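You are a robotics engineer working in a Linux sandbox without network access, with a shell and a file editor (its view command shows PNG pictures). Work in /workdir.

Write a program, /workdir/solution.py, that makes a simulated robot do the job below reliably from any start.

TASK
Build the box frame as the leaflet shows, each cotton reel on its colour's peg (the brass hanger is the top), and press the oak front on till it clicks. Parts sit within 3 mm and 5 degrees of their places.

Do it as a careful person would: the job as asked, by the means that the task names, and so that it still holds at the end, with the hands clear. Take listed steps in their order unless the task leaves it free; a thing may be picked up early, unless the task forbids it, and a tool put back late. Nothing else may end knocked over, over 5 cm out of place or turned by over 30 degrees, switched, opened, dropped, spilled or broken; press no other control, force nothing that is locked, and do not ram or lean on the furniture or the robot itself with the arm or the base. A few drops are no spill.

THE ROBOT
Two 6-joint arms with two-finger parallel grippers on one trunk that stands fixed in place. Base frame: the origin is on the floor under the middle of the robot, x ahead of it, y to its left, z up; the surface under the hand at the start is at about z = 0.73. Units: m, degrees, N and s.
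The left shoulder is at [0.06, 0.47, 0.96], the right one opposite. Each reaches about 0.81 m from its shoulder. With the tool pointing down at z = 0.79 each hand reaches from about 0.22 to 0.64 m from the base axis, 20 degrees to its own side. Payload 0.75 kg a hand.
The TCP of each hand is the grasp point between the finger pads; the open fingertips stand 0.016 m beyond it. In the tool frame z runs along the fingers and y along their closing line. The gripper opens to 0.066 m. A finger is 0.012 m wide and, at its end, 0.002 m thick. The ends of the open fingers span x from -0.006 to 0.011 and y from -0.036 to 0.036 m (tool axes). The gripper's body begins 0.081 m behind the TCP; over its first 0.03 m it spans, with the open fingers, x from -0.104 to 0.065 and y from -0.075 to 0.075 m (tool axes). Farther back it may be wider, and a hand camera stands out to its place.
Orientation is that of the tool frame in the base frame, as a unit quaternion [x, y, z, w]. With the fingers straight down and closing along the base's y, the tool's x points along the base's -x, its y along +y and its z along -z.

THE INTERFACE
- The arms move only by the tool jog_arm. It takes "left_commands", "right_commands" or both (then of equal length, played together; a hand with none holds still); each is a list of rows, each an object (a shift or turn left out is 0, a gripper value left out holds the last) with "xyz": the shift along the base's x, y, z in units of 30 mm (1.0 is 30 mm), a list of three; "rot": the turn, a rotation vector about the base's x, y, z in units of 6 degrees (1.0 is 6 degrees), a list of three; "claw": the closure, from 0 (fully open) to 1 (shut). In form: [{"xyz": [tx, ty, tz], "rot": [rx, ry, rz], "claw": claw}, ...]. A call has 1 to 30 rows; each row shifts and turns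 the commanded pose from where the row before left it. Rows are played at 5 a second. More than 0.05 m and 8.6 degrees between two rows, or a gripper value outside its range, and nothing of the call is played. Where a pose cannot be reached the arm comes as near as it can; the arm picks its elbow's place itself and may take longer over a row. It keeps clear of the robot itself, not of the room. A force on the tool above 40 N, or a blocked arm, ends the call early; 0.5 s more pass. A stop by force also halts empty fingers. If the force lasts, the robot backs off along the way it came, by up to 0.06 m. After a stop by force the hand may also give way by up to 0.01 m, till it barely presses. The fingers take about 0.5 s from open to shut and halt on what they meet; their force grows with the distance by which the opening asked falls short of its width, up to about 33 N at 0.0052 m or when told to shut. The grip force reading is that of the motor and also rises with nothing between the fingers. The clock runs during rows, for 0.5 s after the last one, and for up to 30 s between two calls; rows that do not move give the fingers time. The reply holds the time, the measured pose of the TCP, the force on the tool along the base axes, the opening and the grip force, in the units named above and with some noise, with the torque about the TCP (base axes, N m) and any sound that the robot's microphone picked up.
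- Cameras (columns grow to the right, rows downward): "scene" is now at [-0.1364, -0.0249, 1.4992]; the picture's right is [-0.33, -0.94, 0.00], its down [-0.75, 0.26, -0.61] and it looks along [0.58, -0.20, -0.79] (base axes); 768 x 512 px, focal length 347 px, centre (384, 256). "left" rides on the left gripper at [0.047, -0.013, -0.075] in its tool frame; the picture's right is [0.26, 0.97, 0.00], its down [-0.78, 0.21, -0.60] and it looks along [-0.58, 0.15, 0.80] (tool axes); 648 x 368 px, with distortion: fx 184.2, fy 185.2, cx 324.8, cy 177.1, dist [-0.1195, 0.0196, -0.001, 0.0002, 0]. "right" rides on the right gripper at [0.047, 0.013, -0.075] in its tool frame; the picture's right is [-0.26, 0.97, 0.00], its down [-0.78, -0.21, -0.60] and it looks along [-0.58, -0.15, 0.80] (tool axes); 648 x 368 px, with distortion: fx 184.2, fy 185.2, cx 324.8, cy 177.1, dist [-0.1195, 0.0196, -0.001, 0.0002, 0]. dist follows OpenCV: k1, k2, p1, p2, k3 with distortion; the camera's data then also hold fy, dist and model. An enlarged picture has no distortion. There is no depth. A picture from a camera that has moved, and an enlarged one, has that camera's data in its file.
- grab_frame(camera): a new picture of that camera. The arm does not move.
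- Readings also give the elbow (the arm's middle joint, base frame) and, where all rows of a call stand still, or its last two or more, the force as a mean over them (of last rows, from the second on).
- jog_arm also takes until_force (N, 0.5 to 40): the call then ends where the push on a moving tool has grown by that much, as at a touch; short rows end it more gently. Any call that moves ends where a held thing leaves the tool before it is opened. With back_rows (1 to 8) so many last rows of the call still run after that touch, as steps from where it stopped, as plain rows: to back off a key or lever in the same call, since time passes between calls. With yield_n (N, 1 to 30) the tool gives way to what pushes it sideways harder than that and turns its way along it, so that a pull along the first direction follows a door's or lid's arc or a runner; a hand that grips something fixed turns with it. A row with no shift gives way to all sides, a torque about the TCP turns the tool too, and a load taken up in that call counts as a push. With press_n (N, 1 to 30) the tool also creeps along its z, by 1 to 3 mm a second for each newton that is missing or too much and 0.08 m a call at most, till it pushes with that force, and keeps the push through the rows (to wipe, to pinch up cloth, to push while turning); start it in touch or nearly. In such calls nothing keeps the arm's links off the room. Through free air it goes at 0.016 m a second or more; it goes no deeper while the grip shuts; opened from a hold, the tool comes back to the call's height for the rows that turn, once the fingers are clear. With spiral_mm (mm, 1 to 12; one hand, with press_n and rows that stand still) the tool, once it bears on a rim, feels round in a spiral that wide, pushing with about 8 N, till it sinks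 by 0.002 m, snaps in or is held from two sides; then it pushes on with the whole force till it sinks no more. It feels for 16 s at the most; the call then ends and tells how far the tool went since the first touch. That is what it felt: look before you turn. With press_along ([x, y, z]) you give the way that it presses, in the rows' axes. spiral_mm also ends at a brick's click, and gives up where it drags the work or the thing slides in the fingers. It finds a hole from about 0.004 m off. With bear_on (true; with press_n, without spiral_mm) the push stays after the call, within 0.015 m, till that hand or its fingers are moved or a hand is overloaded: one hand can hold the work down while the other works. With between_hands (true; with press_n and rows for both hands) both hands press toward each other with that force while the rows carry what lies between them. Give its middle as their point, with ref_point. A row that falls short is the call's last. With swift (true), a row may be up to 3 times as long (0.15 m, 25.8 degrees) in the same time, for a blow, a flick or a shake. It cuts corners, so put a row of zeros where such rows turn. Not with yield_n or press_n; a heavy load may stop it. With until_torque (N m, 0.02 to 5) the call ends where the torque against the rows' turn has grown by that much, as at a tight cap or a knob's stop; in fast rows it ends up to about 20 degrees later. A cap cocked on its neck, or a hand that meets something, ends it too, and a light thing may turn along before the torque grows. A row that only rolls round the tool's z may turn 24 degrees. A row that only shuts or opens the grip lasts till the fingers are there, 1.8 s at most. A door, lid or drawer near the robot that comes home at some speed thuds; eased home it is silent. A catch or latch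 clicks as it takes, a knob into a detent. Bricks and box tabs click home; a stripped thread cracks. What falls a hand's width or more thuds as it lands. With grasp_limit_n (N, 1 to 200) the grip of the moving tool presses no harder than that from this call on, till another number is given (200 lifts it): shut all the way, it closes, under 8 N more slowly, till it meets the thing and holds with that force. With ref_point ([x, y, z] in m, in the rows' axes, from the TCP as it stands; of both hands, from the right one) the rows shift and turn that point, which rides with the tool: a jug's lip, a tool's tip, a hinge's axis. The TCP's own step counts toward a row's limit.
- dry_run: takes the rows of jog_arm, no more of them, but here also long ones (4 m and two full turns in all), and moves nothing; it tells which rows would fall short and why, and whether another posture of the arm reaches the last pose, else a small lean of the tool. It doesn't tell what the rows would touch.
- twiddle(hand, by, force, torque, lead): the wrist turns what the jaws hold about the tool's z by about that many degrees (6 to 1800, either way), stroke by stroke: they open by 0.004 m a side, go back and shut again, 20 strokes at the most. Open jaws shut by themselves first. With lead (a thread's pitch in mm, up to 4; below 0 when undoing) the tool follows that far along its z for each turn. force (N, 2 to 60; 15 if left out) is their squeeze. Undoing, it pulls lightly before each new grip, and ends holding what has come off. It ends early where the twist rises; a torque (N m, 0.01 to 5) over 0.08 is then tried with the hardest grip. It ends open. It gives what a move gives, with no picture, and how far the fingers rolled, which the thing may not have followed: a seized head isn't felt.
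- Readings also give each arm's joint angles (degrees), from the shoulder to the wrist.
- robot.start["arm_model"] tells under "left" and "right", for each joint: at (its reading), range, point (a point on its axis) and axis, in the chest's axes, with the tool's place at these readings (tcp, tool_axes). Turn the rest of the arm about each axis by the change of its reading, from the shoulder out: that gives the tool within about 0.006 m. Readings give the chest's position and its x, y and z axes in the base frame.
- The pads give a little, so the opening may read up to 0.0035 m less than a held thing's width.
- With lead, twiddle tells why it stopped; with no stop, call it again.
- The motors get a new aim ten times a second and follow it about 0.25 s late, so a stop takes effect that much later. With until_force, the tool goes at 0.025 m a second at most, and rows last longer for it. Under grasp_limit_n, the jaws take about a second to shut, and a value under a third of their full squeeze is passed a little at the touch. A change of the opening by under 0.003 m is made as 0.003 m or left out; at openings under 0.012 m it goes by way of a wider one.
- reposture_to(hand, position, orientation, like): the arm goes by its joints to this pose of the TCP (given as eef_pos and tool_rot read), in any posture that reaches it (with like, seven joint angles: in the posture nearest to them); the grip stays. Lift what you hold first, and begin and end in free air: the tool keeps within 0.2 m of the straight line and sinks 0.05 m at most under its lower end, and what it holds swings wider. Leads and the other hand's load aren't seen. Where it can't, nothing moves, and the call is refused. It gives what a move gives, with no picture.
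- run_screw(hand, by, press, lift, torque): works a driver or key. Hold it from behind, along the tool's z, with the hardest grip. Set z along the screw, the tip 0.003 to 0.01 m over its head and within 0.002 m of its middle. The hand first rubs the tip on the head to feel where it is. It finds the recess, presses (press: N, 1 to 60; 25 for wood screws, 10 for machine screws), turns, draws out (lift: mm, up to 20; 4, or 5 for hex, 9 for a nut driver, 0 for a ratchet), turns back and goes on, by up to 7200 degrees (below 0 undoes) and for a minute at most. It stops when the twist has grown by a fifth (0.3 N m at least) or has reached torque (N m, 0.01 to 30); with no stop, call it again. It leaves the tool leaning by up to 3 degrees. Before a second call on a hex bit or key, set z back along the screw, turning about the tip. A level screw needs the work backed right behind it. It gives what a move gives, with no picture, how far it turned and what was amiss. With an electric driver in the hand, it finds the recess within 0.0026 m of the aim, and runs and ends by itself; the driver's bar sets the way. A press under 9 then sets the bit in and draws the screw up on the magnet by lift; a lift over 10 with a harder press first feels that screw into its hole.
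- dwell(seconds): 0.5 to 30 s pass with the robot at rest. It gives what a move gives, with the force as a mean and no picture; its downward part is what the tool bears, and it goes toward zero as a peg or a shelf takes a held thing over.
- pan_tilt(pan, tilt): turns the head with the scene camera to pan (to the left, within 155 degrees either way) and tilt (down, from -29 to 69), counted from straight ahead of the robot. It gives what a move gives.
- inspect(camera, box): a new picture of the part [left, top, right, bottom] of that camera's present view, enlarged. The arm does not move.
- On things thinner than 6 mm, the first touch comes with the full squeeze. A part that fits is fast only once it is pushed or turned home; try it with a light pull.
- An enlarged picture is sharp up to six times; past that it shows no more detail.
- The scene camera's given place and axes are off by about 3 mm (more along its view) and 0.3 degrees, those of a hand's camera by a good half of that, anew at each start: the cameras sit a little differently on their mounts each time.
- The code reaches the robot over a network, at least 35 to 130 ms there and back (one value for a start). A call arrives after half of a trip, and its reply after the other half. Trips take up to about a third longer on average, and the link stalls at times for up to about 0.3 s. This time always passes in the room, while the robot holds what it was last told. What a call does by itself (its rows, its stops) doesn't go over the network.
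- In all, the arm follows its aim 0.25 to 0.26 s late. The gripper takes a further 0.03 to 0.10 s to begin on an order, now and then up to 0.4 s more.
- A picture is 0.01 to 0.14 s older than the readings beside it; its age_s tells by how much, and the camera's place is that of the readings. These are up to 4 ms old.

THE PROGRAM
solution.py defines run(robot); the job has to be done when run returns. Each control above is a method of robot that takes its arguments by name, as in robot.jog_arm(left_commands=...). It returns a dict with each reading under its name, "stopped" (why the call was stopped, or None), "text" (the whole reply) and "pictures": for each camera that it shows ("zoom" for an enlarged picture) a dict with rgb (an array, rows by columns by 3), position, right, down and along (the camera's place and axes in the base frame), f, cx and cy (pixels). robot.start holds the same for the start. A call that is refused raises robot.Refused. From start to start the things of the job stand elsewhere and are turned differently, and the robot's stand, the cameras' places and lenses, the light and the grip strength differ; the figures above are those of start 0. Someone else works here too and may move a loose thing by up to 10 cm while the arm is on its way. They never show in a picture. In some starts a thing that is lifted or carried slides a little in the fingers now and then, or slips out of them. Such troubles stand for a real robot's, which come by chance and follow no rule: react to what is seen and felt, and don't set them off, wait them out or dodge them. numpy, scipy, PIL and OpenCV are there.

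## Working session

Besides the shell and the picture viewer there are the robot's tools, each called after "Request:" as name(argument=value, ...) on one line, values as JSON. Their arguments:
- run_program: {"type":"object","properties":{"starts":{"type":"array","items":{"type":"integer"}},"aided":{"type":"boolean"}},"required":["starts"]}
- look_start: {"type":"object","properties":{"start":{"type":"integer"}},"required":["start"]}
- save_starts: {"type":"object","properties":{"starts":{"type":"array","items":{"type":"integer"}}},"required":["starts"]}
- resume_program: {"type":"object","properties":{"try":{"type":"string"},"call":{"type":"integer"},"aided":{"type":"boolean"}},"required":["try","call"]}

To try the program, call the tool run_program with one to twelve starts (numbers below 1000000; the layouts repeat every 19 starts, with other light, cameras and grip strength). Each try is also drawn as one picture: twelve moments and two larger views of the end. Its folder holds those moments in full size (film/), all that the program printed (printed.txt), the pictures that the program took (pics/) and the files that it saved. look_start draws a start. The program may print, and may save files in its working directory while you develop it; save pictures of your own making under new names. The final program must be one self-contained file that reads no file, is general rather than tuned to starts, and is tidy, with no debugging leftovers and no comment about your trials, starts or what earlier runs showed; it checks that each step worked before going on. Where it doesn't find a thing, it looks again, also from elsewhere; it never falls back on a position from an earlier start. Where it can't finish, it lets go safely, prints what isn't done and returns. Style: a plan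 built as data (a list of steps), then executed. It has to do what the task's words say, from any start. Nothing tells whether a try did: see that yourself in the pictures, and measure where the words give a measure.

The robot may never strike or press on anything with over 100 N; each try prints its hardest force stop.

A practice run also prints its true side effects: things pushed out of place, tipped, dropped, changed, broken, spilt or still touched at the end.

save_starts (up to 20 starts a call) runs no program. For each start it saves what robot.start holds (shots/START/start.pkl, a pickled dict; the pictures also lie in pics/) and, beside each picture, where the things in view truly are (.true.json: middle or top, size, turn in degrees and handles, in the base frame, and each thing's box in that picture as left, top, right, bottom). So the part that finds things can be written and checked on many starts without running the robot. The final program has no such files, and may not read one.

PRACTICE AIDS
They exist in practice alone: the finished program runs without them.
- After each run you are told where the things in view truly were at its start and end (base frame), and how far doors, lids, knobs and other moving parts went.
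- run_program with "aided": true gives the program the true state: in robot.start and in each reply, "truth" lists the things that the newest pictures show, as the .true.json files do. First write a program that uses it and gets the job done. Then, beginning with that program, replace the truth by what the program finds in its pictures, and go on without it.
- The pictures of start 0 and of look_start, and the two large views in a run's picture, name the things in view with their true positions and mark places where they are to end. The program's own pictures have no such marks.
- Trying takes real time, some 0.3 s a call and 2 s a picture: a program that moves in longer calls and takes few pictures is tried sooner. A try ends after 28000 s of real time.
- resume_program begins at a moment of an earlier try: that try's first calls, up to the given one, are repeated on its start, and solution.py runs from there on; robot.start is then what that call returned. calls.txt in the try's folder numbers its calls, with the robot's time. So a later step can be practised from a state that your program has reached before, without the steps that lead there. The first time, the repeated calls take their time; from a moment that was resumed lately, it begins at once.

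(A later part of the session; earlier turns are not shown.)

View /tmp/m0.png

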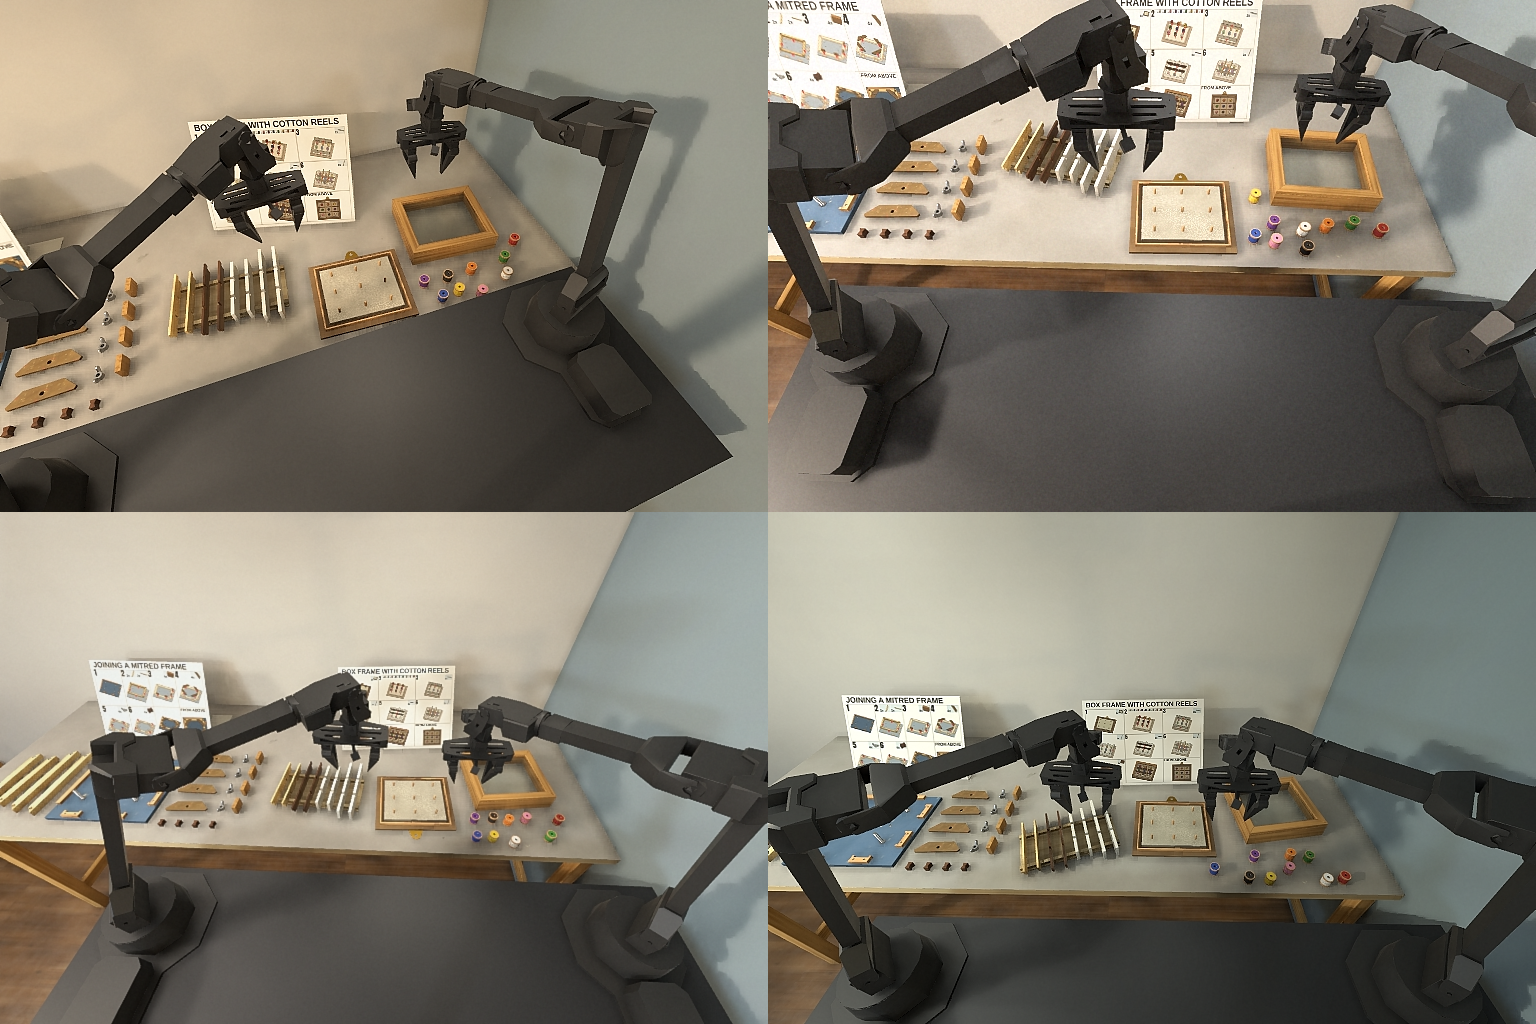

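```bash
cd /workdir; cat > solution.py <<'EOF'
import numpy as np, time, os, sys
from scipy.spatial.transform import Rotation as R
def proj(p, X):
    d=np.asarray(X)-p['position']; z=d@p['along']
    return np.array([p['cx']+p['f']*(d@p['right'])/z, p['cy']+p['f']*(d@p['down'])/z])
def run(robot):
    s=robot.start
    def rows(d,n): return [{'xyz':list(np.array(d)/n/0.03)}]*n
    dl=np.array([0.33,0.45,1.05])-s['left_eef_pos']; dr=np.array([0.3,-0.6,1.1])-s['right_eef_pos']
    r=robot.jog_arm(left_commands=rows(dl,14),right_commands=rows(dr,14))
    print(r['text'], list(r['pictures']), list(r))
    r=robot.pan_tilt(pan=-5,tilt=45)
    print(r['text'], list(r['pictures']))
    r=robot.grab_frame(camera='scene'); p=r['pictures']['scene']
    print(r['text'], list(r['pictures']))
    def zoom(X,w):
        u,v=proj(p,X); h=w*2/3
        r=robot.inspect(camera='scene',box=[int(u-w/2),int(v-h/2),int(u+w/2),int(v+h/2)])
        z=r['pictures']['zoom']; print(r['text'],{k:(v if k!='rgb' else v.shape) for k,v in z.items()})
        if 'truth' in r: print(r['truth'])
    zoom([0.70,0.0,0.85],190)
    zoom([0.356,-0.127,0.749],150)
    zoom([0.43,0.19,0.749],160)
    zoom([0.46,-0.44,0.749],150)
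    zoom([0.28,-0.42,0.749],150)
EOF
```

```text
(no output)
```

Request:
run_program(starts=[0], aided=true)

```text
start 0: the program ran to its end; ended at 5 s after 8 calls; force stops 0; side effects: none; picture: runs/003_start0/film.png
truly, at the start (base frame, m): box frame back middle [0.356, -0.127, 0.749], turned -94.0 degrees; long lining strip middle [0.426, 0.07, 0.757], turned -3.0 degrees; long lining strip middle [0.429, 0.106, 0.757], turned -3.0 degrees; short lining strip middle [0.431, 0.142, 0.757], turned -3.0 degrees; short lining strip middle [0.433, 0.178, 0.757], turned -3.0 degrees; long divider middle [0.435, 0.214, 0.752], turned -3.0 degrees; long divider middle [0.437, 0.249, 0.752], turned -3.0 degrees; short divider middle [0.439, 0.285, 0.752], turned -3.0 degrees; short divider middle [0.442, 0.321, 0.752], turned -3.0 degrees; red cotton reel middle [0.352, -0.586, 0.744], turned -100.0 degrees; orange cotton reel middle [0.302, -0.423, 0.744], turned -105.0 degrees; yellow cotton reel middle [0.254, -0.362, 0.744], turned -87.0 degrees; green cotton reel middle [0.307, -0.526, 0.744], turned -154.0 degrees; blue cotton reel middle [0.25, -0.314, 0.744], turned -90.0 degrees; purple cotton reel middle [0.307, -0.288, 0.744], turned -14.0 degrees; pink cotton reel middle [0.229, -0.415, 0.744], turned -89.0 degrees
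truly, at the end (base frame, m): box frame back middle [0.356, -0.127, 0.749], turned -94.0 degrees; long lining strip middle [0.426, 0.07, 0.757], turned -3.0 degrees; long lining strip middle [0.429, 0.106, 0.757], turned -3.0 degrees; short lining strip middle [0.431, 0.142, 0.757], turned -3.0 degrees; short lining strip middle [0.433, 0.178, 0.757], turned -3.0 degrees; long divider middle [0.435, 0.214, 0.752], turned -3.0 degrees; long divider middle [0.437, 0.249, 0.752], turned -3.0 degrees; short divider middle [0.439, 0.285, 0.752], turned -3.0 degrees; short divider middle [0.442, 0.321, 0.752], turned -3.0 degrees; red cotton reel middle [0.352, -0.586, 0.744], turned -100.0 degrees; orange cotton reel middle [0.302, -0.423, 0.744], turned -105.0 degrees; yellow cotton reel middle [0.254, -0.362, 0.744], turned -87.0 degrees; green cotton reel middle [0.307, -0.526, 0.744], turned -154.0 degrees; blue cotton reel middle [0.25, -0.314, 0.744], turned -90.0 degrees; purple cotton reel middle [0.307, -0.288, 0.744], turned -14.0 degrees; pink cotton reel middle [0.229, -0.415, 0.744], turned -89.0 degrees
, 'along': array([ 0.7035, -0.0625, -0.708 ]), 'f': 1776.1, 'cx': -399.4, 'cy': -209.9, 'age_s': 0.092, 'rgb': (512, 768, 3)}
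[{'name': 'box frame back', 'centre': [0.356, -0.127, 0.749], 'size': [0.244, 0.243, 0.038], 'yaw': -94.0, 'tilt': 0, 'foot_top_z': [0.73, 0.768]}, {'name': 'long lining strip', 'centre': [0.426, 0.07, 0.757], 'size': [0.206, 0.008, 0.042], 'yaw': -3.0, 'tilt': 0, 'foot_top_z': [0.736, 0.778]}, {'name': 'long lining strip', 'centre': [0.429, 0.106, 0.757], 'size': [0.206, 0.008, 0.042], 'yaw': -3.0, 'tilt': 0, 'foot_top_z': [0.736, 0.778]}, {'name': 'short lining strip', 'centre': [0.431, 0.142, 0.757], 'size': [0.159, 0.008, 0.042], 'yaw': -3.0, 'tilt': 0, 'foot_top_z': [0.736, 0.778]}, {'name': 'short lining strip', 'centre': [0.433, 0.178, 0.757], 'size': [0.159, 0.008, 0.042], 'yaw': -3.0, 'tilt': 0, 'foot_top_z': [0.736, 0.778]}, {'name': 'long divider', 'centre': [0.435, 0.214, 0.752], 'size': [0.206, 0.005, 0.032], 'yaw': -3.0, 'tilt': 0, 'foot_top_z': [0.736, 0.768]}, {'name': 'long divider', 'centre': [0.437, 0.249, 0.752], 'size': [0.206, 0.005, 0.032], 'yaw': -3.0, 'tilt': 0, 'foot_top_z': [0.736, 0.768]}, {'name': 'short divider', 'centre': [0.439, 0.285, 0.752], 'size': [0.176, 0.005, 0.032], 'yaw': -3.0, 'tilt': 0, 'foot_top_z': [0.736, 0.768]}, {'name': 'short divider', 'centre': [0.442, 0.321, 0.752], 'size': [0.176, 0.005, 0.032], 'yaw': -3.0, 'tilt': 0, 'foot_top_z': [0.736, 0.768]}, {'name': 'red cotton reel', 'centre': [0.352, -0.586, 0.744], 'size': [0.026, 0.026, 0.028], 'yaw': -100.0, 'tilt': 0, 'foot_top_z': [0.73, 0.758]}, {'name': 'orange cotton reel', 'centre': [0.302, -0.423, 0.744], 'size': [0.026, 0.026, 0.028], 'yaw': -105.0, 'tilt': 0, 'foot_top_z': [0.73, 0.758]}, {'name': 'yellow cotton reel', 'centre': [0.254, -0.362, 0.744], 'size': [0.026, 0.026, 0.028], 'yaw': -87.0, 'tilt': 0, 'foot_top_z': [0.73, 0.758]}, {'name': 'green cotton reel',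 'centre': [0.307, -0.526, 0.744], 'size': [0.026, 0.026, 0.028], 'yaw': -154.0, 'tilt': 0, 'foot_top_z': [0.73, 0.758]}, {'name': 'blue cotton reel', 'centre': [0.25, -0.314, 0.744], 'size': [0.026, 0.026, 0.028], 'yaw': -90.0, 'tilt': 0, 'foot_top_z': [0.73, 0.758]}, {'name': 'purple cotton reel', 'centre': [0.307, -0.288, 0.744], 'size': [0.026, 0.026, 0.028], 'yaw': -14.0, 'tilt': 0, 'foot_top_z': [0.73, 0.758]}, {'name': 'pink cotton reel', 'centre': [0.229, -0.415, 0.744], 'size': [0.026, 0.026, 0.028], 'yaw': -89.0, 'tilt': 0, 'foot_top_z': [0.73, 0.758]}]
```

```bash
cd /workdir; ls -R runs/003_start0; cat runs/003_start0/calls.txt; cut -c1-400 runs/003_start0/printed.txt | head -90
```

```text
runs/003_start0:
calls.txt
film
film.png
pics
printed.txt
solution.py

runs/003_start0/film:
00_0s.png
01_0s.png
02_0s.png
03_5s.png
04_5s.png
05_5s.png
06_5s.png
07_5s.png
08_5s.png
09_5s.png
10_5s.png
11_5s.png

runs/003_start0/pics:
000_left.json
000_left.png
000_right.json
000_right.png
000_scene.json
000_scene.png
003_scene.json
003_scene.png
004_zoom.json
004_zoom.png
005_zoom.json
005_zoom.png
006_zoom.json
006_zoom.png
007_zoom.json
007_zoom.png
008_zoom.json
008_zoom.png
1 3.4 s jog_arm
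2 4.6 s pan_tilt
3 4.7 s grab_frame
4 4.7 s inspect
5 4.8 s inspect
6 4.8 s inspect
7 4.9 s inspect
8 5.0 s inspect
t: 3.4
left_eef_pos: [0.3322, 0.4522, 1.0584]
left_tool_rot: [0.002, 1.0, -0.002, -0.008]
left_force: [11.1, -1.6, 4.4]
left_moment: [0.02, -0.29, 0.08]
left_gripper_width: 0.0661
left_grasp_force: 0.0
left_joint angles: [3.5, -15.7, 0.0, 107.0, 0.3, 89.7, 3.3]
left_elbow: [0.0359, 0.4709, 1.265]
right_eef_pos: [0.3056, -0.5973, 1.0978]
right_tool_rot: [0.0, 1.0, 0.009, -0.011]
right_force: [2.6, -0.7, -6.4]
right_moment: [-0.09, -0.34, -0.02]
right_gripper_width: 0.0661
right_grasp_force: 0.0
right_joint angles: [-27.6, -14.2, 0.0, 98.1, 0.3, 97.8, -27.6]
right_elbow: [0.0459, -0.463, 1.2649]
left joints allow a turn about the tool's z of: [170.0, -170.0]
right joints allow a turn about the tool's z of: [200.0, -140.0]
chest position: [0.0, 0.0001, 0.9599]
chest axes: [[1.0, 0.0, 0.0], [0.0, 1.0, 0.0], [0.0, 0.0, 1.0]]
head pan, tilt: [-19.4, 52.2] [] ['stopped', 'text', 't', 'left_eef_pos', 'left_tool_rot', 'left_force', 'left_moment', 'left_gripper_width', 'left_grasp_force', 'left_joint angles', 'left_elbow', 'right_eef_pos', 'right_tool_rot', 'right_force', 'right_moment', 'right_gripper_width', 'right_grasp_force', 'right_joint angles', 'right_elbow', "left joints allow a turn about the tool's z of", "right
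t: 4.6
left_eef_pos: [0.3322, 0.453, 1.0587]
left_tool_rot: [0.001, 1.0, -0.002, -0.008]
left_force: [10.8, -2.5, 3.2]
left_moment: [0.04, -0.28, 0.0]
left_gripper_width: 0.0661
left_grasp_force: 0.1
left_joint angles: [3.3, -15.8, 0.0, 107.0, 0.3, 89.7, 3.2]
left_elbow: [0.0359, 0.4709, 1.265]
right_eef_pos: [0.3052, -0.5978, 1.098]
right_tool_rot: [0.0, 1.0, 0.009, -0.011]
right_force: [2.4, 0.1, -6.9]
right_moment: [-0.09, -0.38, -0.03]
right_gripper_width: 0.0661
right_grasp_force: 0.1
right_joint angles: [-27.7, -14.2, 0.0, 98.1, 0.3, 97.8, -27.7]
right_elbow: [0.0459, -0.463, 1.2649]
chest position: [0.0, 0.0001, 0.9599]
chest axes: [[1.0, 0.0, 0.0], [0.0, 1.0, 0.0], [0.0, 0.0, 1.0]]
head pan, tilt: [-5.1, 45.1] []
taken ['scene']
4.03 times; it has an f, cx and cy of its own {'position': array([-0.1261, -0.0072,  1.5089]), 'right': array([-0.0886, -0.9961,  0.    ]), 'down': array([-0.7052,  0.0627, -0.7062]), 'along': array([ 0.7035, -0.0625, -0.708 ]), 'f': 1398.5, 'cx': 492.9, 'cy': 415.2, 'age_s': 0.099, 'rgb': (512, 768, 3)}
[{'name': 'box frame back', 'centre': [0.356, -0.127, 0.749], 'size': [0.244, 0.243, 0.038], 'yaw': -94.0, 'tilt': 0, 'foot_top_z': [0.73, 0.768]}, {'name': 'long lining strip', 'centre': [0.426, 0.07, 0.757], 'size': [0.206, 0.008, 0.042], 'yaw': -3.0, 'tilt': 0, 'foot_top_z': [0.736, 0.778]}, {'name': 'long lining strip', 'centre': [0.429, 0.106, 0.757], 'size': [0.206, 0.008, 0.042], 'yaw': -3.
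5.12 times; it has an f, cx and cy of its own {'position': array([-0.1261, -0.0072,  1.5089]), 'right': array([-0.0885, -0.9961,  0.    ]), 'down': array([-0.7052,  0.0627, -0.7062]), 'along': array([ 0.7035, -0.0625, -0.708 ]), 'f': 1776.1, 'cx': 230.4, 'cy': -122.9, 'age_s': 0.102, 'rgb': (512, 768, 3)}
[{'name': 'box frame back', 'centre': [0.356, -0.127, 0.749], 'size': [0.244, 0.243, 0.038], 'yaw': -94.0, 'tilt': 0, 'foot_top_z': [0.73, 0.768]}, {'name': 'long lining strip', 'centre': [0.426, 0.07, 0.757], 'size': [0.206, 0.008, 0.042], 'yaw': -3.0, 'tilt': 0, 'foot_top_z': [0.736, 0.778]}, {'name': 'long lining strip', 'centre': [0.429, 0.106, 0.757], 'size': [0.206, 0.008, 0.042], 'yaw': -3.
4.80 times; it has an f, cx and cy of its own {'position': array([-0.1261, -0.0072,  1.5089]), 'right': array([-0.0885, -0.9961,  0.    ]), 'down': array([-0.7052,  0.0627, -0.7063]), 'along': array([ 0.7035, -0.0625, -0.708 ]), 'f': 1665.1, 'cx': 830.4, 'cy': -27.2, 'age_s': 0.105, 'rgb': (512, 768, 3)}
[{'name': 'box frame back', 'centre': [0.356, -0.127, 0.749], 'size': [0.244, 0.243, 0.038], 'yaw': -94.0, 'tilt': 0, 'foot_top_z': [0.73, 0.768]}, {'name': 'long lining strip', 'centre': [0.426, 0.07, 0.757], 'size': [0.206, 0.008, 0.042], 'yaw': -3.0, 'tilt': 0, 'foot_top_z': [0.736, 0.778]}, {'name': 'long lining strip', 'centre': [0.429, 0.106, 0.757], 'size': [0.206, 0.008, 0.042], 'yaw': -3.
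5.12 times; it has an f, cx and cy of its own {'position': array([-0.1261, -0.0072,  1.5089]), 'right': array([-0.0885, -0.9961,  0.    ]), 'down': array([-0.7052,  0.0627, -0.7063]), 'along': array([ 0.7035, -0.0625, -0.708 ]), 'f': 1776.1, 'cx': -302.1, 'cy': 81.9, 'age_s': 0.098, 'rgb': (512, 768, 3)}
[{'name': 'box frame back', 'centre': [0.356, -0.127, 0.749], 'size': [0.244, 0.243, 0.038], 'yaw': -94.0, 'tilt': 0, 'foot_top_z': [0.73, 0.768]}, {'name': 'long lining strip', 'centre': [0.426, 0.07, 0.757], 'size': [0.206, 0.008, 0.042], 'yaw': -3.0, 'tilt': 0, 'foot_top_z': [0.736, 0.778]}, {'name': 'long lining strip', 'centre': [0.429, 0.106, 0.757], 'size': [0.206, 0.008, 0.042], 'yaw': -3.
5.12 times; it has an f, cx and cy of its own {'position': array([-0.1261, -0.0072,  1.5089]), 'right': array([-0.0885, -0.9961,  0.    ]), 'down': array([-0.7052,  0.0627, -0.7063]), 'along': array([ 0.7035, -0.0625, -0.708 ]), 'f': 1776.1, 'cx': -399.4, 'cy': -209.9, 'age_s': 0.092, 'rgb': (512, 768, 3)}
[{'name': 'box frame back', 'centre': [0.356, -0.127, 0.749], 'size': [0.244, 0.243, 0.038], 'yaw': -94.0, 'tilt': 0, 'foot_top_z': [0.73, 0.768]}, {'name': 'long lining strip', 'centre': [0.426, 0.07, 0.757], 'size': [0.206, 0.008, 0.042], 'yaw': -3.0, 'tilt': 0, 'foot_top_z': [0.736, 0.778]}, {'name': 'long lining strip', 'centre': [0.429, 0.106, 0.757], 'size': [0.206, 0.008, 0.042], 'yaw': -3.
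```

View /workdir/runs/003_start0/pics/004_zoom.png

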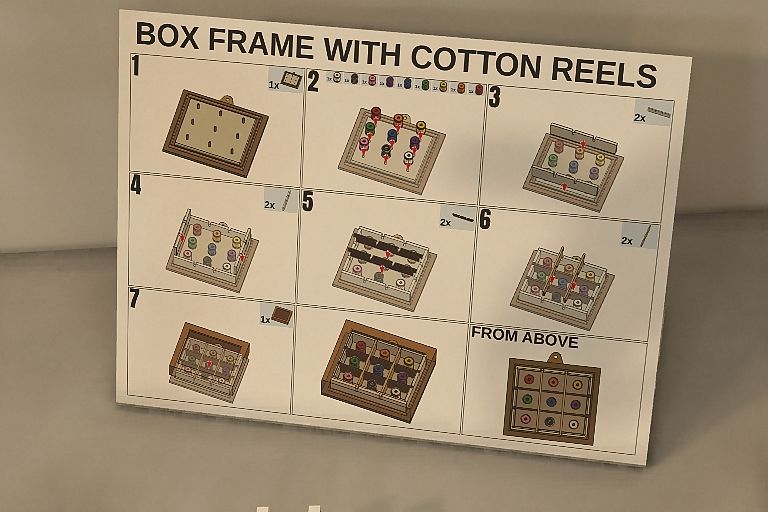

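View /workdir/runs/003_start0/pics/005_zoom.png

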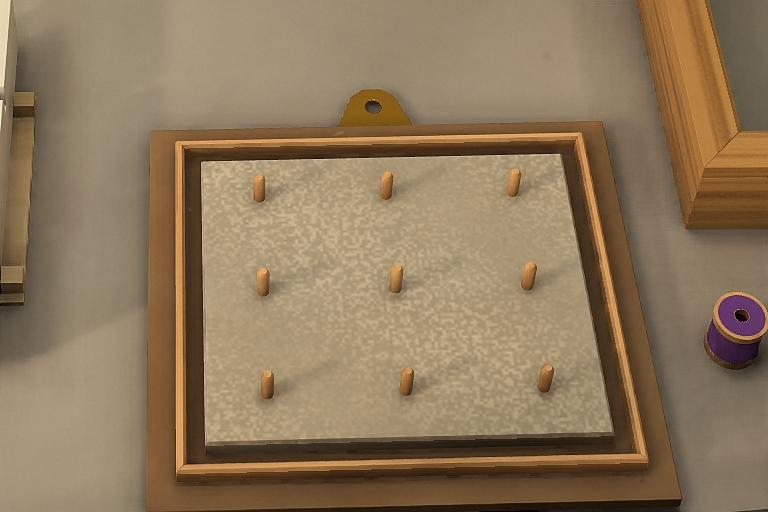

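View /workdir/runs/003_start0/pics/006_zoom.png

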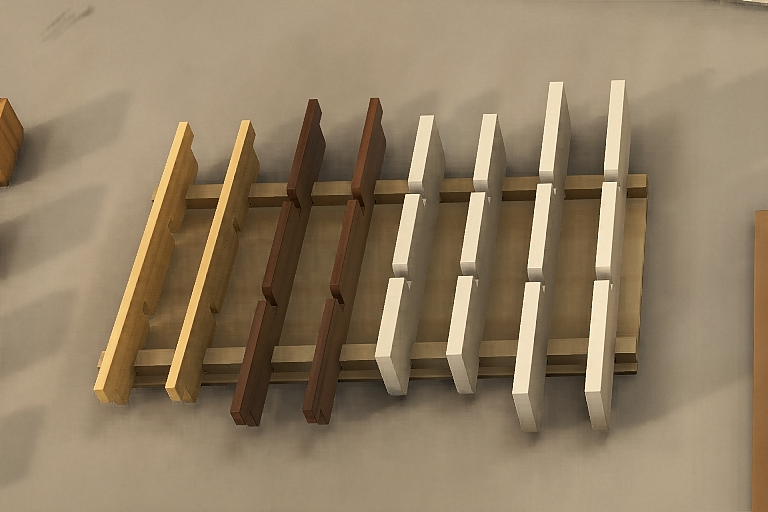

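View /workdir/runs/003_start0/pics/007_zoom.png

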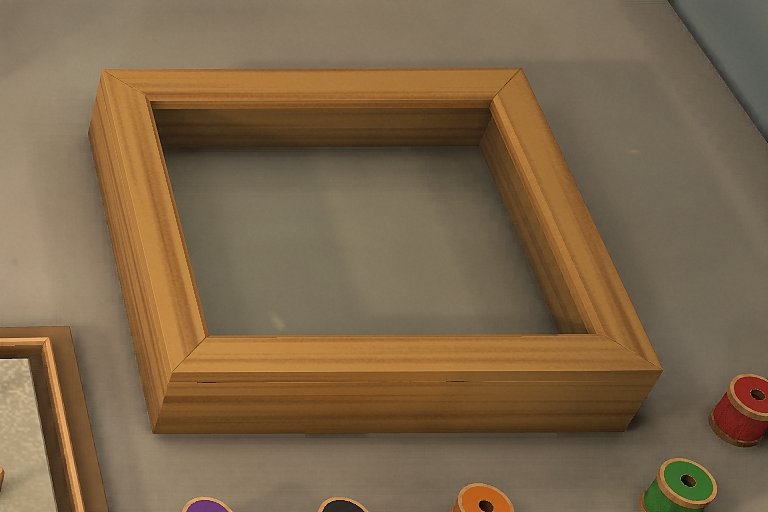

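View /workdir/runs/003_start0/pics/008_zoom.png

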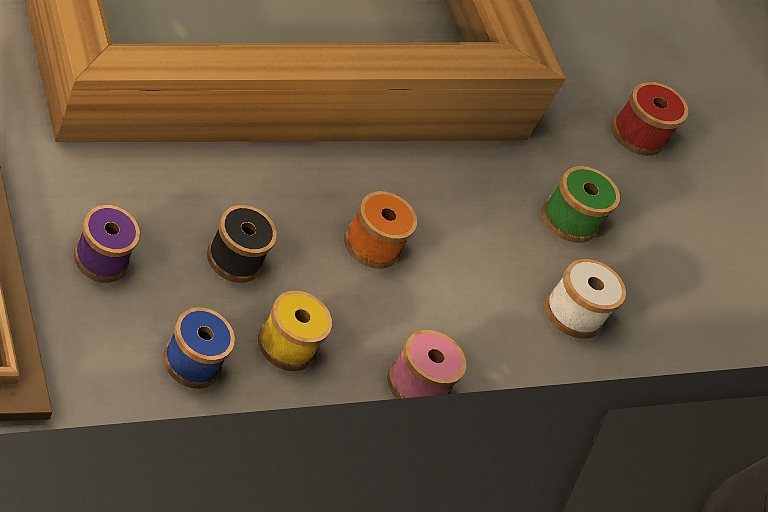

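```bash
mkdir -p /workdir/dev; cd /workdir; cat > dev/x_base.py <<'EOF'
import numpy as np, time, os, sys, pickle
from scipy.spatial.transform import Rotation as R
np.set_printoptions(precision=4,suppress=True,linewidth=200)
def proj(p, X):
    d=np.asarray(X)-p['position']; z=d@p['along']
    return np.array([p['cx']+p['f']*(d@p['right'])/z, p['cy']+p['f']*(d@p['down'])/z])
DOWN=R.from_quat([0,1,0,0])
def ori(yaw=0,pitch=0,roll=0):
    return R.from_euler('z',yaw,degrees=True)*R.from_euler('y',pitch,degrees=True)*R.from_euler('x',roll,degrees=True)*DOWN
class X:
    def __init__(s,robot):
        s.r=robot; s.s=dict(robot.start); s.log=[]; s.n=0
    def call(s,name,**kw):
        r=getattr(s.r,name)(**kw); s.n+=1
        s.s.update({k:v for k,v in r.items() if k!='pictures'})
        s.log.append((s.n,name,kw,{k:v for k,v in s.s.items() if k not in('pictures','arm_model')}))
        if r['stopped']: print(s.n,'STOPPED',r['stopped'])
        return r
    def pos(s,h): return np.array(s.s[h+'_eef_pos'])
    def rot(s,h): return R.from_quat(s.s[h+'_tool_rot'])
    def rel(s,h,d,rv=(0,0,0),step=0.03,claw=None,n=None,hold=0,**kw):
        d=np.array(d,float); rv=np.array(rv,float)
        n=n or int(max(1,np.ceil(np.linalg.norm(d)/step),np.ceil(np.linalg.norm(rv)/8)))
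        row={'xyz':list(d/n/0.03),'rot':list(rv/n/6)}
        if claw is not None: row['claw']=claw
        return s.call('jog_arm',**{h+'_commands':[row]*n+[{}]*hold},**kw)
    def go(s,h,p,o=None,**kw):
        rv=np.zeros(3) if o is None else np.degrees((o*s.rot(h).inv()).as_rotvec())
        return s.rel(h,np.array(p)-s.pos(h),rv,**kw)
    def save(s,name='log.pkl'):
        pickle.dump(s.log,open(name,'wb'))
EOF
cat dev/x_base.py - > solution.py <<'EOF'
def run(robot):
    x=X(robot); print(os.getcwd(), os.listdir('.'), os.cpu_count())
    x.go('left',[0.33,0.45,1.05]); x.call('pan_tilt',pan=-5,tilt=45)
    h='right'
    x.go(h,[0.38,-0.14,0.83],ori(0))
    def show(tag): print(tag,x.s['t'],np.round((x.pos(h)-p0)*1000,1),np.round(np.degrees((x.rot(h)*DOWN.inv()).as_rotvec()),2),x.s[h+'_joint angles'],x.s[h+'_force'],x.s[h+'_moment'])
    p0=np.array([0.38,-0.14,0.83]); show('arr')
    x.rel(h,[0,0,0],n=3); show('zero')
    x.rel(h,[0,0,0],n=3); show('zero')
    x.call('dwell',seconds=3); show('dwell')
    for ax in range(3):
        for sg in (1,-1):
            for k in range(6):
                d=np.zeros(3); d[ax]=sg*0.001
                x.rel(h,d); show(f'{"xyz"[ax]}{sg:+d}')
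    x.call('grab_frame',camera=h)
    r=x.call('inspect',camera=h,box=[0,0,648,368]); z=r['pictures']['zoom']; print(r['text'],{k:(v if k!='rgb' else v.shape) for k,v in z.items()})
    r=x.call('inspect',camera=h,box=[124,0,524,300]); z=r['pictures']['zoom']; print(r['text'],{k:(v if k!='rgb' else v.shape) for k,v in z.items()})
    r=x.call('inspect',camera=h,box=[224,30,424,230]); z=r['pictures']['zoom']; print(r['text'],{k:(v if k!='rgb' else v.shape) for k,v in z.items()})
    p=x.call('grab_frame',camera='scene')['pictures']['scene']
    u,v=proj(p,x.pos(h)+[0,0,0.03]); x.call('inspect',camera='scene',box=[int(u-64),int(v-64),int(u+64),int(v+64)])
    x.save()
EOF
```

```text
(no output)
```

Request:
run_program(starts=[0])

```text
start 0: the program ran to its end; ended at 41 s after 48 calls; force stops 0; side effects: none; picture: runs/004_start0/film.png
truly, at the start (base frame, m): box frame back middle [0.356, -0.127, 0.749], turned -94.0 degrees; long lining strip middle [0.426, 0.07, 0.757], turned -3.0 degrees; long lining strip middle [0.429, 0.106, 0.757], turned -3.0 degrees; short lining strip middle [0.431, 0.142, 0.757], turned -3.0 degrees; short lining strip middle [0.433, 0.178, 0.757], turned -3.0 degrees; long divider middle [0.435, 0.214, 0.752], turned -3.0 degrees; long divider middle [0.437, 0.249, 0.752], turned -3.0 degrees; short divider middle [0.439, 0.285, 0.752], turned -3.0 degrees; short divider middle [0.442, 0.321, 0.752], turned -3.0 degrees; red cotton reel middle [0.352, -0.586, 0.744], turned -100.0 degrees; orange cotton reel middle [0.302, -0.423, 0.744], turned -105.0 degrees; yellow cotton reel middle [0.254, -0.362, 0.744], turned -87.0 degrees; green cotton reel middle [0.307, -0.526, 0.744], turned -154.0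 degrees; blue cotton reel middle [0.25, -0.314, 0.744], turned -90.0 degrees; purple cotton reel middle [0.307, -0.288, 0.744], turned -14.0 degrees; pink cotton reel middle [0.229, -0.415, 0.744], turned -89.0 degrees
truly, at the end (base frame, m): box frame back middle [0.356, -0.127, 0.749], turned -94.0 degrees; long lining strip middle [0.426, 0.07, 0.757], turned -3.0 degrees; long lining strip middle [0.429, 0.106, 0.757], turned -3.0 degrees; short lining strip middle [0.431, 0.142, 0.757], turned -3.0 degrees; short lining strip middle [0.433, 0.178, 0.757], turned -3.0 degrees; long divider middle [0.435, 0.214, 0.752], turned -3.0 degrees; long divider middle [0.437, 0.249, 0.752], turned -3.0 degrees; short divider middle [0.439, 0.285, 0.752], turned -3.0 degrees; short divider middle [0.442, 0.321, 0.752], turned -3.0 degrees; red cotton reel middle [0.352, -0.586, 0.744], turned -100.0 degrees; orange cotton reel middle [0.302, -0.423, 0.744], turned -105.0 degrees; yellow cotton reel middle [0.254, -0.362, 0.744], turned -87.0 degrees; green cotton reel middle [0.307, -0.526, 0.744], turned -154.0 degrees; blue cotton reel middle [0.25, -0.314, 0.744], turned -90.0 degrees; purple cotton reel middle [0.307, -0.288, 0.744], turned -14.0 degrees; pink cotton reel middle [0.229, -0.415, 0.744], turned -89.0 degrees
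3, 30.6, 0.0, 91.5, -0.6, 58.1, 46.5] [4.4, 4.8, 0.8] [-0.21, 0.33, -0.06]
z+1 32.2 [-1.9 -1.5 -1.1] [-0.46 -0.34  0.  ] [46.1, 30.6, 0.0, 91.5, -0.6, 58.1, 46.4] [3.1, 4.1, 0.2] [-0.08, 0.18, -0.08]
z+1 33.0 [-1.9 -1.5 -1.1] [-0.46 -0.34  0.  ] [46.1, 30.6, 0.0, 91.5, -0.6, 58.1, 46.4] [1.9, 2.6, -1.8] [0.27, -0.17, -0.03]
z+1 33.7 [-2.2 -1.8 -1.1] [-0.57 -0.23  0.  ] [46.1, 30.6, 0.0, 91.5, -0.6, 58.2, 46.4] [0.7, 2.7, -2.6] [0.27, -0.22, -0.03]
z+1 34.5 [-2.7 -2.2 -1.1] [-0.69  0.    0.  ] [46.1, 30.6, 0.0, 91.5, -0.6, 58.5, 46.4] [2.6, 3.6, -3.1] [0.33, -0.19, -0.04]
z+1 35.3 [-2.7 -2.2 -1.1] [-0.69  0.    0.  ] [46.1, 30.6, 0.0, 91.5, -0.6, 58.5, 46.4] [3.8, 3.7, -3.6] [0.31, -0.17, -0.06]
z+1 36.0 [-3.2 -2.7 -1. ] [-0.92  0.11  0.  ] [46.1, 30.6, 0.0, 91.5, -0.6, 58.7, 46.4] [0.3, 1.8, -3.9] [0.31, -0.17, -0.06]
z-1 36.8 [-3.2 -2.7 -1. ] [-0.92  0.11  0.  ] [46.1, 30.6, 0.0, 91.5, -0.6, 58.7, 46.4] [0.5, 0.9, -4.0] [0.26, -0.21, -0.06]
z-1 37.5 [-3.2 -2.7 -1. ] [-0.92  0.11  0.  ] [46.1, 30.6, 0.0, 91.5, -0.6, 58.7, 46.4] [1.2, 1.6, -2.3] [0.15, -0.05, -0.03]
z-1 38.3 [-3.1 -2.7 -1.1] [-0.92  0.11  0.  ] [46.1, 30.6, 0.0, 91.5, -0.6, 58.7, 46.4] [-0.9, -1.4, -0.6] [-0.09, 0.17, -0.04]
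z-1 39.1 [-3.1 -2.7 -1.1] [-0.92  0.11  0.  ] [46.1, 30.6, 0.0, 91.5, -0.6, 58.7, 46.4] [0.1, -0.9, 0.0] [-0.24, 0.27, -0.02]
z-1 39.8 [-2.8 -2.4 -1.1] [-0.8  0.   0. ] [46.1, 30.6, 0.0, 91.5, -0.6, 58.5, 46.4] [-1.1, -1.9, 0.9] [-0.18, 0.32, -0.02]
z-1 40.6 [-2.4 -1.9 -1.1] [-0.69 -0.11  0.  ] [46.1, 30.6, 0.0, 91.5, -0.6, 58.4, 46.4] [0.2, 0.1, 1.6] [-0.29, 0.28, -0.06]
0.85 times; it has an f, cx and cy of its own {'position': array([ 0.3306, -0.1288,  0.9041]), 'right': array([ 0.2561,  0.9666, -0.0108]), 'down': array([ 0.7737, -0.1983,  0.6016]), 'along': array([ 0.5795, -0.1624, -0.7987]), 'f': 156.2, 'cx': 324.8, 'cy': 176.8, 'age_s': 0.091, 'rgb': (372, 648, 3)}
1.02 times; it has an f, cx and cy of its own {'position': array([ 0.3306, -0.1288,  0.9041]), 'right': array([ 0.2561,  0.9666, -0.0107]), 'down': array([ 0.7737, -0.1983,  0.6016]), 'along': array([ 0.5795, -0.1624, -0.7986]), 'f': 188.7, 'cx': 325.2, 'cy': 219.4, 'age_s': 0.118, 'rgb': (372, 648, 3)}
1.69 times; it has an f, cx and cy of its own {'position': array([ 0.3307, -0.1288,  0.9041]), 'right': array([ 0.2561,  0.9666, -0.0107]), 'down': array([ 0.7737, -0.1983,  0.6017]), 'along': array([ 0.5795, -0.1624, -0.7986]), 'f': 311.8, 'cx': 325.7, 'cy': 278.3, 'age_s': 0.121, 'rgb': (372, 648, 3)}
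```

```bash
cd /workdir; ls runs/004_start0 runs/004_start0/pics; head -30 runs/004_start0/printed.txt
```

```text
runs/004_start0:
calls.txt
film
film.png
log.pkl
pics
printed.txt
solution.py

runs/004_start0/pics:
000_left.json
000_left.png
000_right.json
000_right.png
000_scene.json
000_scene.png
050_right.json
050_right.png
051_zoom.json
051_zoom.png
052_zoom.json
052_zoom.png
053_zoom.json
053_zoom.png
054_scene.json
054_scene.png
055_zoom.json
055_zoom.png
/workdir/runs/004_start0 ['.link', 'solution.py', 'printed.txt', 'pics'] 2
arr 7.3 [-3.  -3.6  5.1] [-0.46 -0.34  0.  ] [46.0, 29.6, 0.0, 91.9, -0.6, 58.7, 46.3] [-7.7, -8.6, 3.3] [-0.19, 0.3, -0.05]
zero 8.4 [-2.5 -3.   4.9] [-0.34 -0.34 -0.11] [46.1, 29.6, 0.0, 91.9, -0.6, 58.5, 46.4] [-6.3, -7.1, 3.5] [-0.2, 0.29, 0.0]
zero 9.6 [-2.5 -3.   4.9] [-0.34 -0.34 -0.11] [46.1, 29.6, 0.0, 91.9, -0.6, 58.5, 46.4] [-6.4, -7.3, 2.6] [-0.18, 0.25, 0.01]
dwell 13.1 [-2.5 -3.   4.9] [-0.34 -0.34 -0.11] [46.1, 29.6, 0.0, 91.9, -0.6, 58.5, 46.4] [-6.0, -8.9, 2.8] [-0.18, 0.31, -0.01]
x+1 13.9 [-2.  -2.4  4.9] [-0.34 -0.34 -0.11] [46.1, 29.7, 0.0, 91.7, -0.6, 58.5, 46.4] [-8.5, -9.4, 2.3] [0.04, 0.08, -0.02]
x+1 14.7 [-1.6 -2.   4.7] [-0.34 -0.46 -0.11] [46.1, 29.8, 0.0, 91.6, -0.6, 58.5, 46.4] [-8.4, -8.2, 3.2] [0.0, 0.05, -0.06]
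x+1 15.4 [-0.7 -0.9  3.2] [-0.34 -0.34 -0.11] [46.1, 30.2, 0.0, 91.3, -0.6, 58.5, 46.4] [-10.1, -9.0, 1.5] [0.0, 0.08, -0.1]
x+1 16.2 [-0.4 -1.   3. ] [-0.34 -0.34  0.  ] [46.0, 30.2, 0.0, 91.3, -0.6, 58.5, 46.3] [-9.6, -9.1, 1.3] [0.0, 0.09, -0.08]
x+1 16.9 [ 1.1 -0.9  3.9] [-0.23 -0.57  0.  ] [46.0, 30.2, 0.0, 91.0, -0.6, 58.5, 46.3] [-9.6, -8.9, 1.1] [0.24, -0.15, -0.02]
x+1 17.7 [ 2.1 -1.4  3.5] [-0.23 -0.57  0.  ] [45.8, 30.3, 0.0, 91.0, -0.6, 58.5, 46.1] [-9.7, -9.6, 1.1] [0.21, -0.12, 0.0]
x-1 18.5 [ 2.4 -1.6  2.4] [-0.34 -0.46  0.  ] [45.8, 30.5, 0.0, 90.9, -0.6, 58.5, 46.0] [-9.5, -9.8, 1.9] [0.04, 0.03, -0.07]
x-1 19.2 [ 2.4 -1.5  2.4] [-0.34 -0.46  0.  ] [45.8, 30.5, 0.0, 90.9, -0.6, 58.5, 46.0] [-6.2, -5.1, 2.7] [-0.1, 0.15, 0.0]
x-1 20.0 [ 2.5 -1.4  2.4] [-0.23 -0.46  0.  ] [45.8, 30.5, 0.0, 90.9, -0.6, 58.4, 46.0] [1.5, 1.5, 2.8] [-0.25, 0.27, -0.07]
x-1 20.8 [ 2.5 -1.4  2.4] [-0.23 -0.46  0.  ] [45.8, 30.5, 0.0, 90.9, -0.6, 58.4, 46.0] [3.9, 2.6, 2.2] [-0.13, 0.2, 0.02]
x-1 21.5 [ 1.8 -2.3  1.7] [-0.34 -0.46 -0.11] [45.8, 30.5, 0.0, 91.0, -0.6, 58.4, 46.1] [3.7, 4.5, 2.0] [-0.2, 0.28, -0.03]
x-1 22.3 [-0.1 -2.1  0.4] [-0.34 -0.34 -0.11] [45.9, 30.5, 0.0, 91.3, -0.6, 58.3, 46.3] [5.0, 4.8, 2.2] [-0.18, 0.29, -0.03]
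y+1 23.1 [-0.5 -1.9  0.2] [-0.34 -0.34 -0.11] [46.0, 30.5, 0.0, 91.4, -0.6, 58.2, 46.3] [1.1, 0.1, 3.0] [-0.14, 0.24, -0.01]
y+1 23.8 [-0.9 -1.2  0.1] [-0.34 -0.34 -0.11] [46.1, 30.5, 0.0, 91.4, -0.6, 58.2, 46.5] [-3.5, -4.0, 0.7] [0.12, -0.03, 0.01]
y+1 24.6 [-1.1 -1.   0.1] [-0.34 -0.34 -0.11] [46.1, 30.5, 0.0, 91.4, -0.6, 58.2, 46.5] [-6.3, -7.8, -1.4] [0.22, -0.08, 0.04]
y+1 25.4 [-1.3  0.4  1. ] [-0.34 -0.34 -0.11] [46.2, 30.5, 0.0, 91.2, -0.6, 58.3, 46.6] [-8.1, -10.0, 0.9] [0.3, -0.23, 0.0]
y+1 26.1 [-1.3  0.9  1.3] [-0.34 -0.46 -0.11] [46.3, 30.5, 0.0, 91.1, -0.6, 58.3, 46.6] [-9.2, -10.1, 1.0] [0.32, -0.16, -0.03]
y+1 26.9 [0.4 2.7 3. ] [-0.11 -0.57 -0.11] [46.3, 30.6, 0.0, 90.6, -0.6, 58.5, 46.7] [-8.9, -10.2, 0.1] [0.3, -0.19, 0.0]
y-1 27.6 [0.4 2.7 3. ] [-0.11 -0.57 -0.11] [46.3, 30.6, 0.0, 90.6, -0.6, 58.5, 46.7] [-3.5, -4.7, 1.4] [0.25, -0.16, 0.01]
y-1 28.4 [0.4 2.7 3. ] [-0.11 -0.57 -0.11] [46.3, 30.6, 0.0, 90.6, -0.6, 58.5, 46.7] [1.3, 1.4, 3.0] [-0.05, 0.15, -0.04]
y-1 29.2 [0.1 2.3 2.6] [-0.23 -0.57 -0.11] [46.3, 30.6, 0.0, 90.7, -0.6, 58.5, 46.7] [3.9, 3.7, 3.5] [-0.18, 0.2, -0.04]
y-1 29.9 [-0.8  1.8  1.9] [-0.34 -0.46 -0.11] [46.3, 30.6, 0.0, 90.8, -0.6, 58.5, 46.7] [3.3, 2.7, 3.2] [-0.23, 0.28, -0.03]
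y-1 30.7 [-2.4  0.1 -0.3] [-0.46 -0.34 -0.11] [46.3, 30.6, 0.0, 91.3, -0.6, 58.3, 46.7] [5.1, 5.8, 1.7] [-0.24, 0.29, -0.04]
y-1 31.4 [-2.5 -0.6 -1.2] [-0.46 -0.34  0.  ] [46.3, 30.6, 0.0, 91.5, -0.6, 58.1, 46.5] [4.4, 4.8, 0.8] [-0.21, 0.33, -0.06]
z+1 32.2 [-1.9 -1.5 -1.1] [-0.46 -0.34  0.  ] [46.1, 30.6, 0.0, 91.5, -0.6, 58.1, 46.4] [3.1, 4.1, 0.2] [-0.08, 0.18, -0.08]
```

```bash
cd /workdir; cat > dev/mont.py <<'EOF'
#!/usr/bin/env python3
import sys
from PIL import Image, ImageDraw
# mont.py out cols scale files...
out,cols,sc=sys.argv[1],int(sys.argv[2]),float(sys.argv[3]); fs=sys.argv[4:]
ims=[Image.open(f).convert('RGB') for f in fs]
ims=[i.resize((int(i.width*sc),int(i.height*sc)),Image.LANCZOS) for i in ims]
w=max(i.width for i in ims);h=max(i.height for i in ims)
M=Image.new('RGB',(w*cols,h*((len(ims)+cols-1)//cols)))
for k,i in enumerate(ims):
    ImageDraw.Draw(i).text((3,3),fs[k].split('/')[-1][:-4],fill=(255,0,255))
    M.paste(i,(w*(k%cols),h*(k//cols)))
M.save(out)
EOF
chmod +x dev/mont.py; dev/mont.py /tmp/a.png 2 1 runs/004_start0/pics/04{3_right,4_zoom,6_zoom,8_zoom}.png
```

```text
Traceback (most recent call last):
  File "/workdir/dev/mont.py", line 6, in <module>
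    ims=[Image.open(f).convert('RGB') for f in fs]
         ~~~~~~~~~~^^^
FileNotFoundError: [Errno 2] No such file or directory: 'runs/004_start0/pics/043_right.png'
```

View /tmp/a.png

```text
The path /tmp/a.png does not exist. Please provide a valid path.
```

```bash
cd /workdir; dev/mont.py /tmp/a.png 2 1 runs/004_start0/pics/05{0_right,1_zoom,3_zoom,5_zoom}.png
```

```text
(no output)
```

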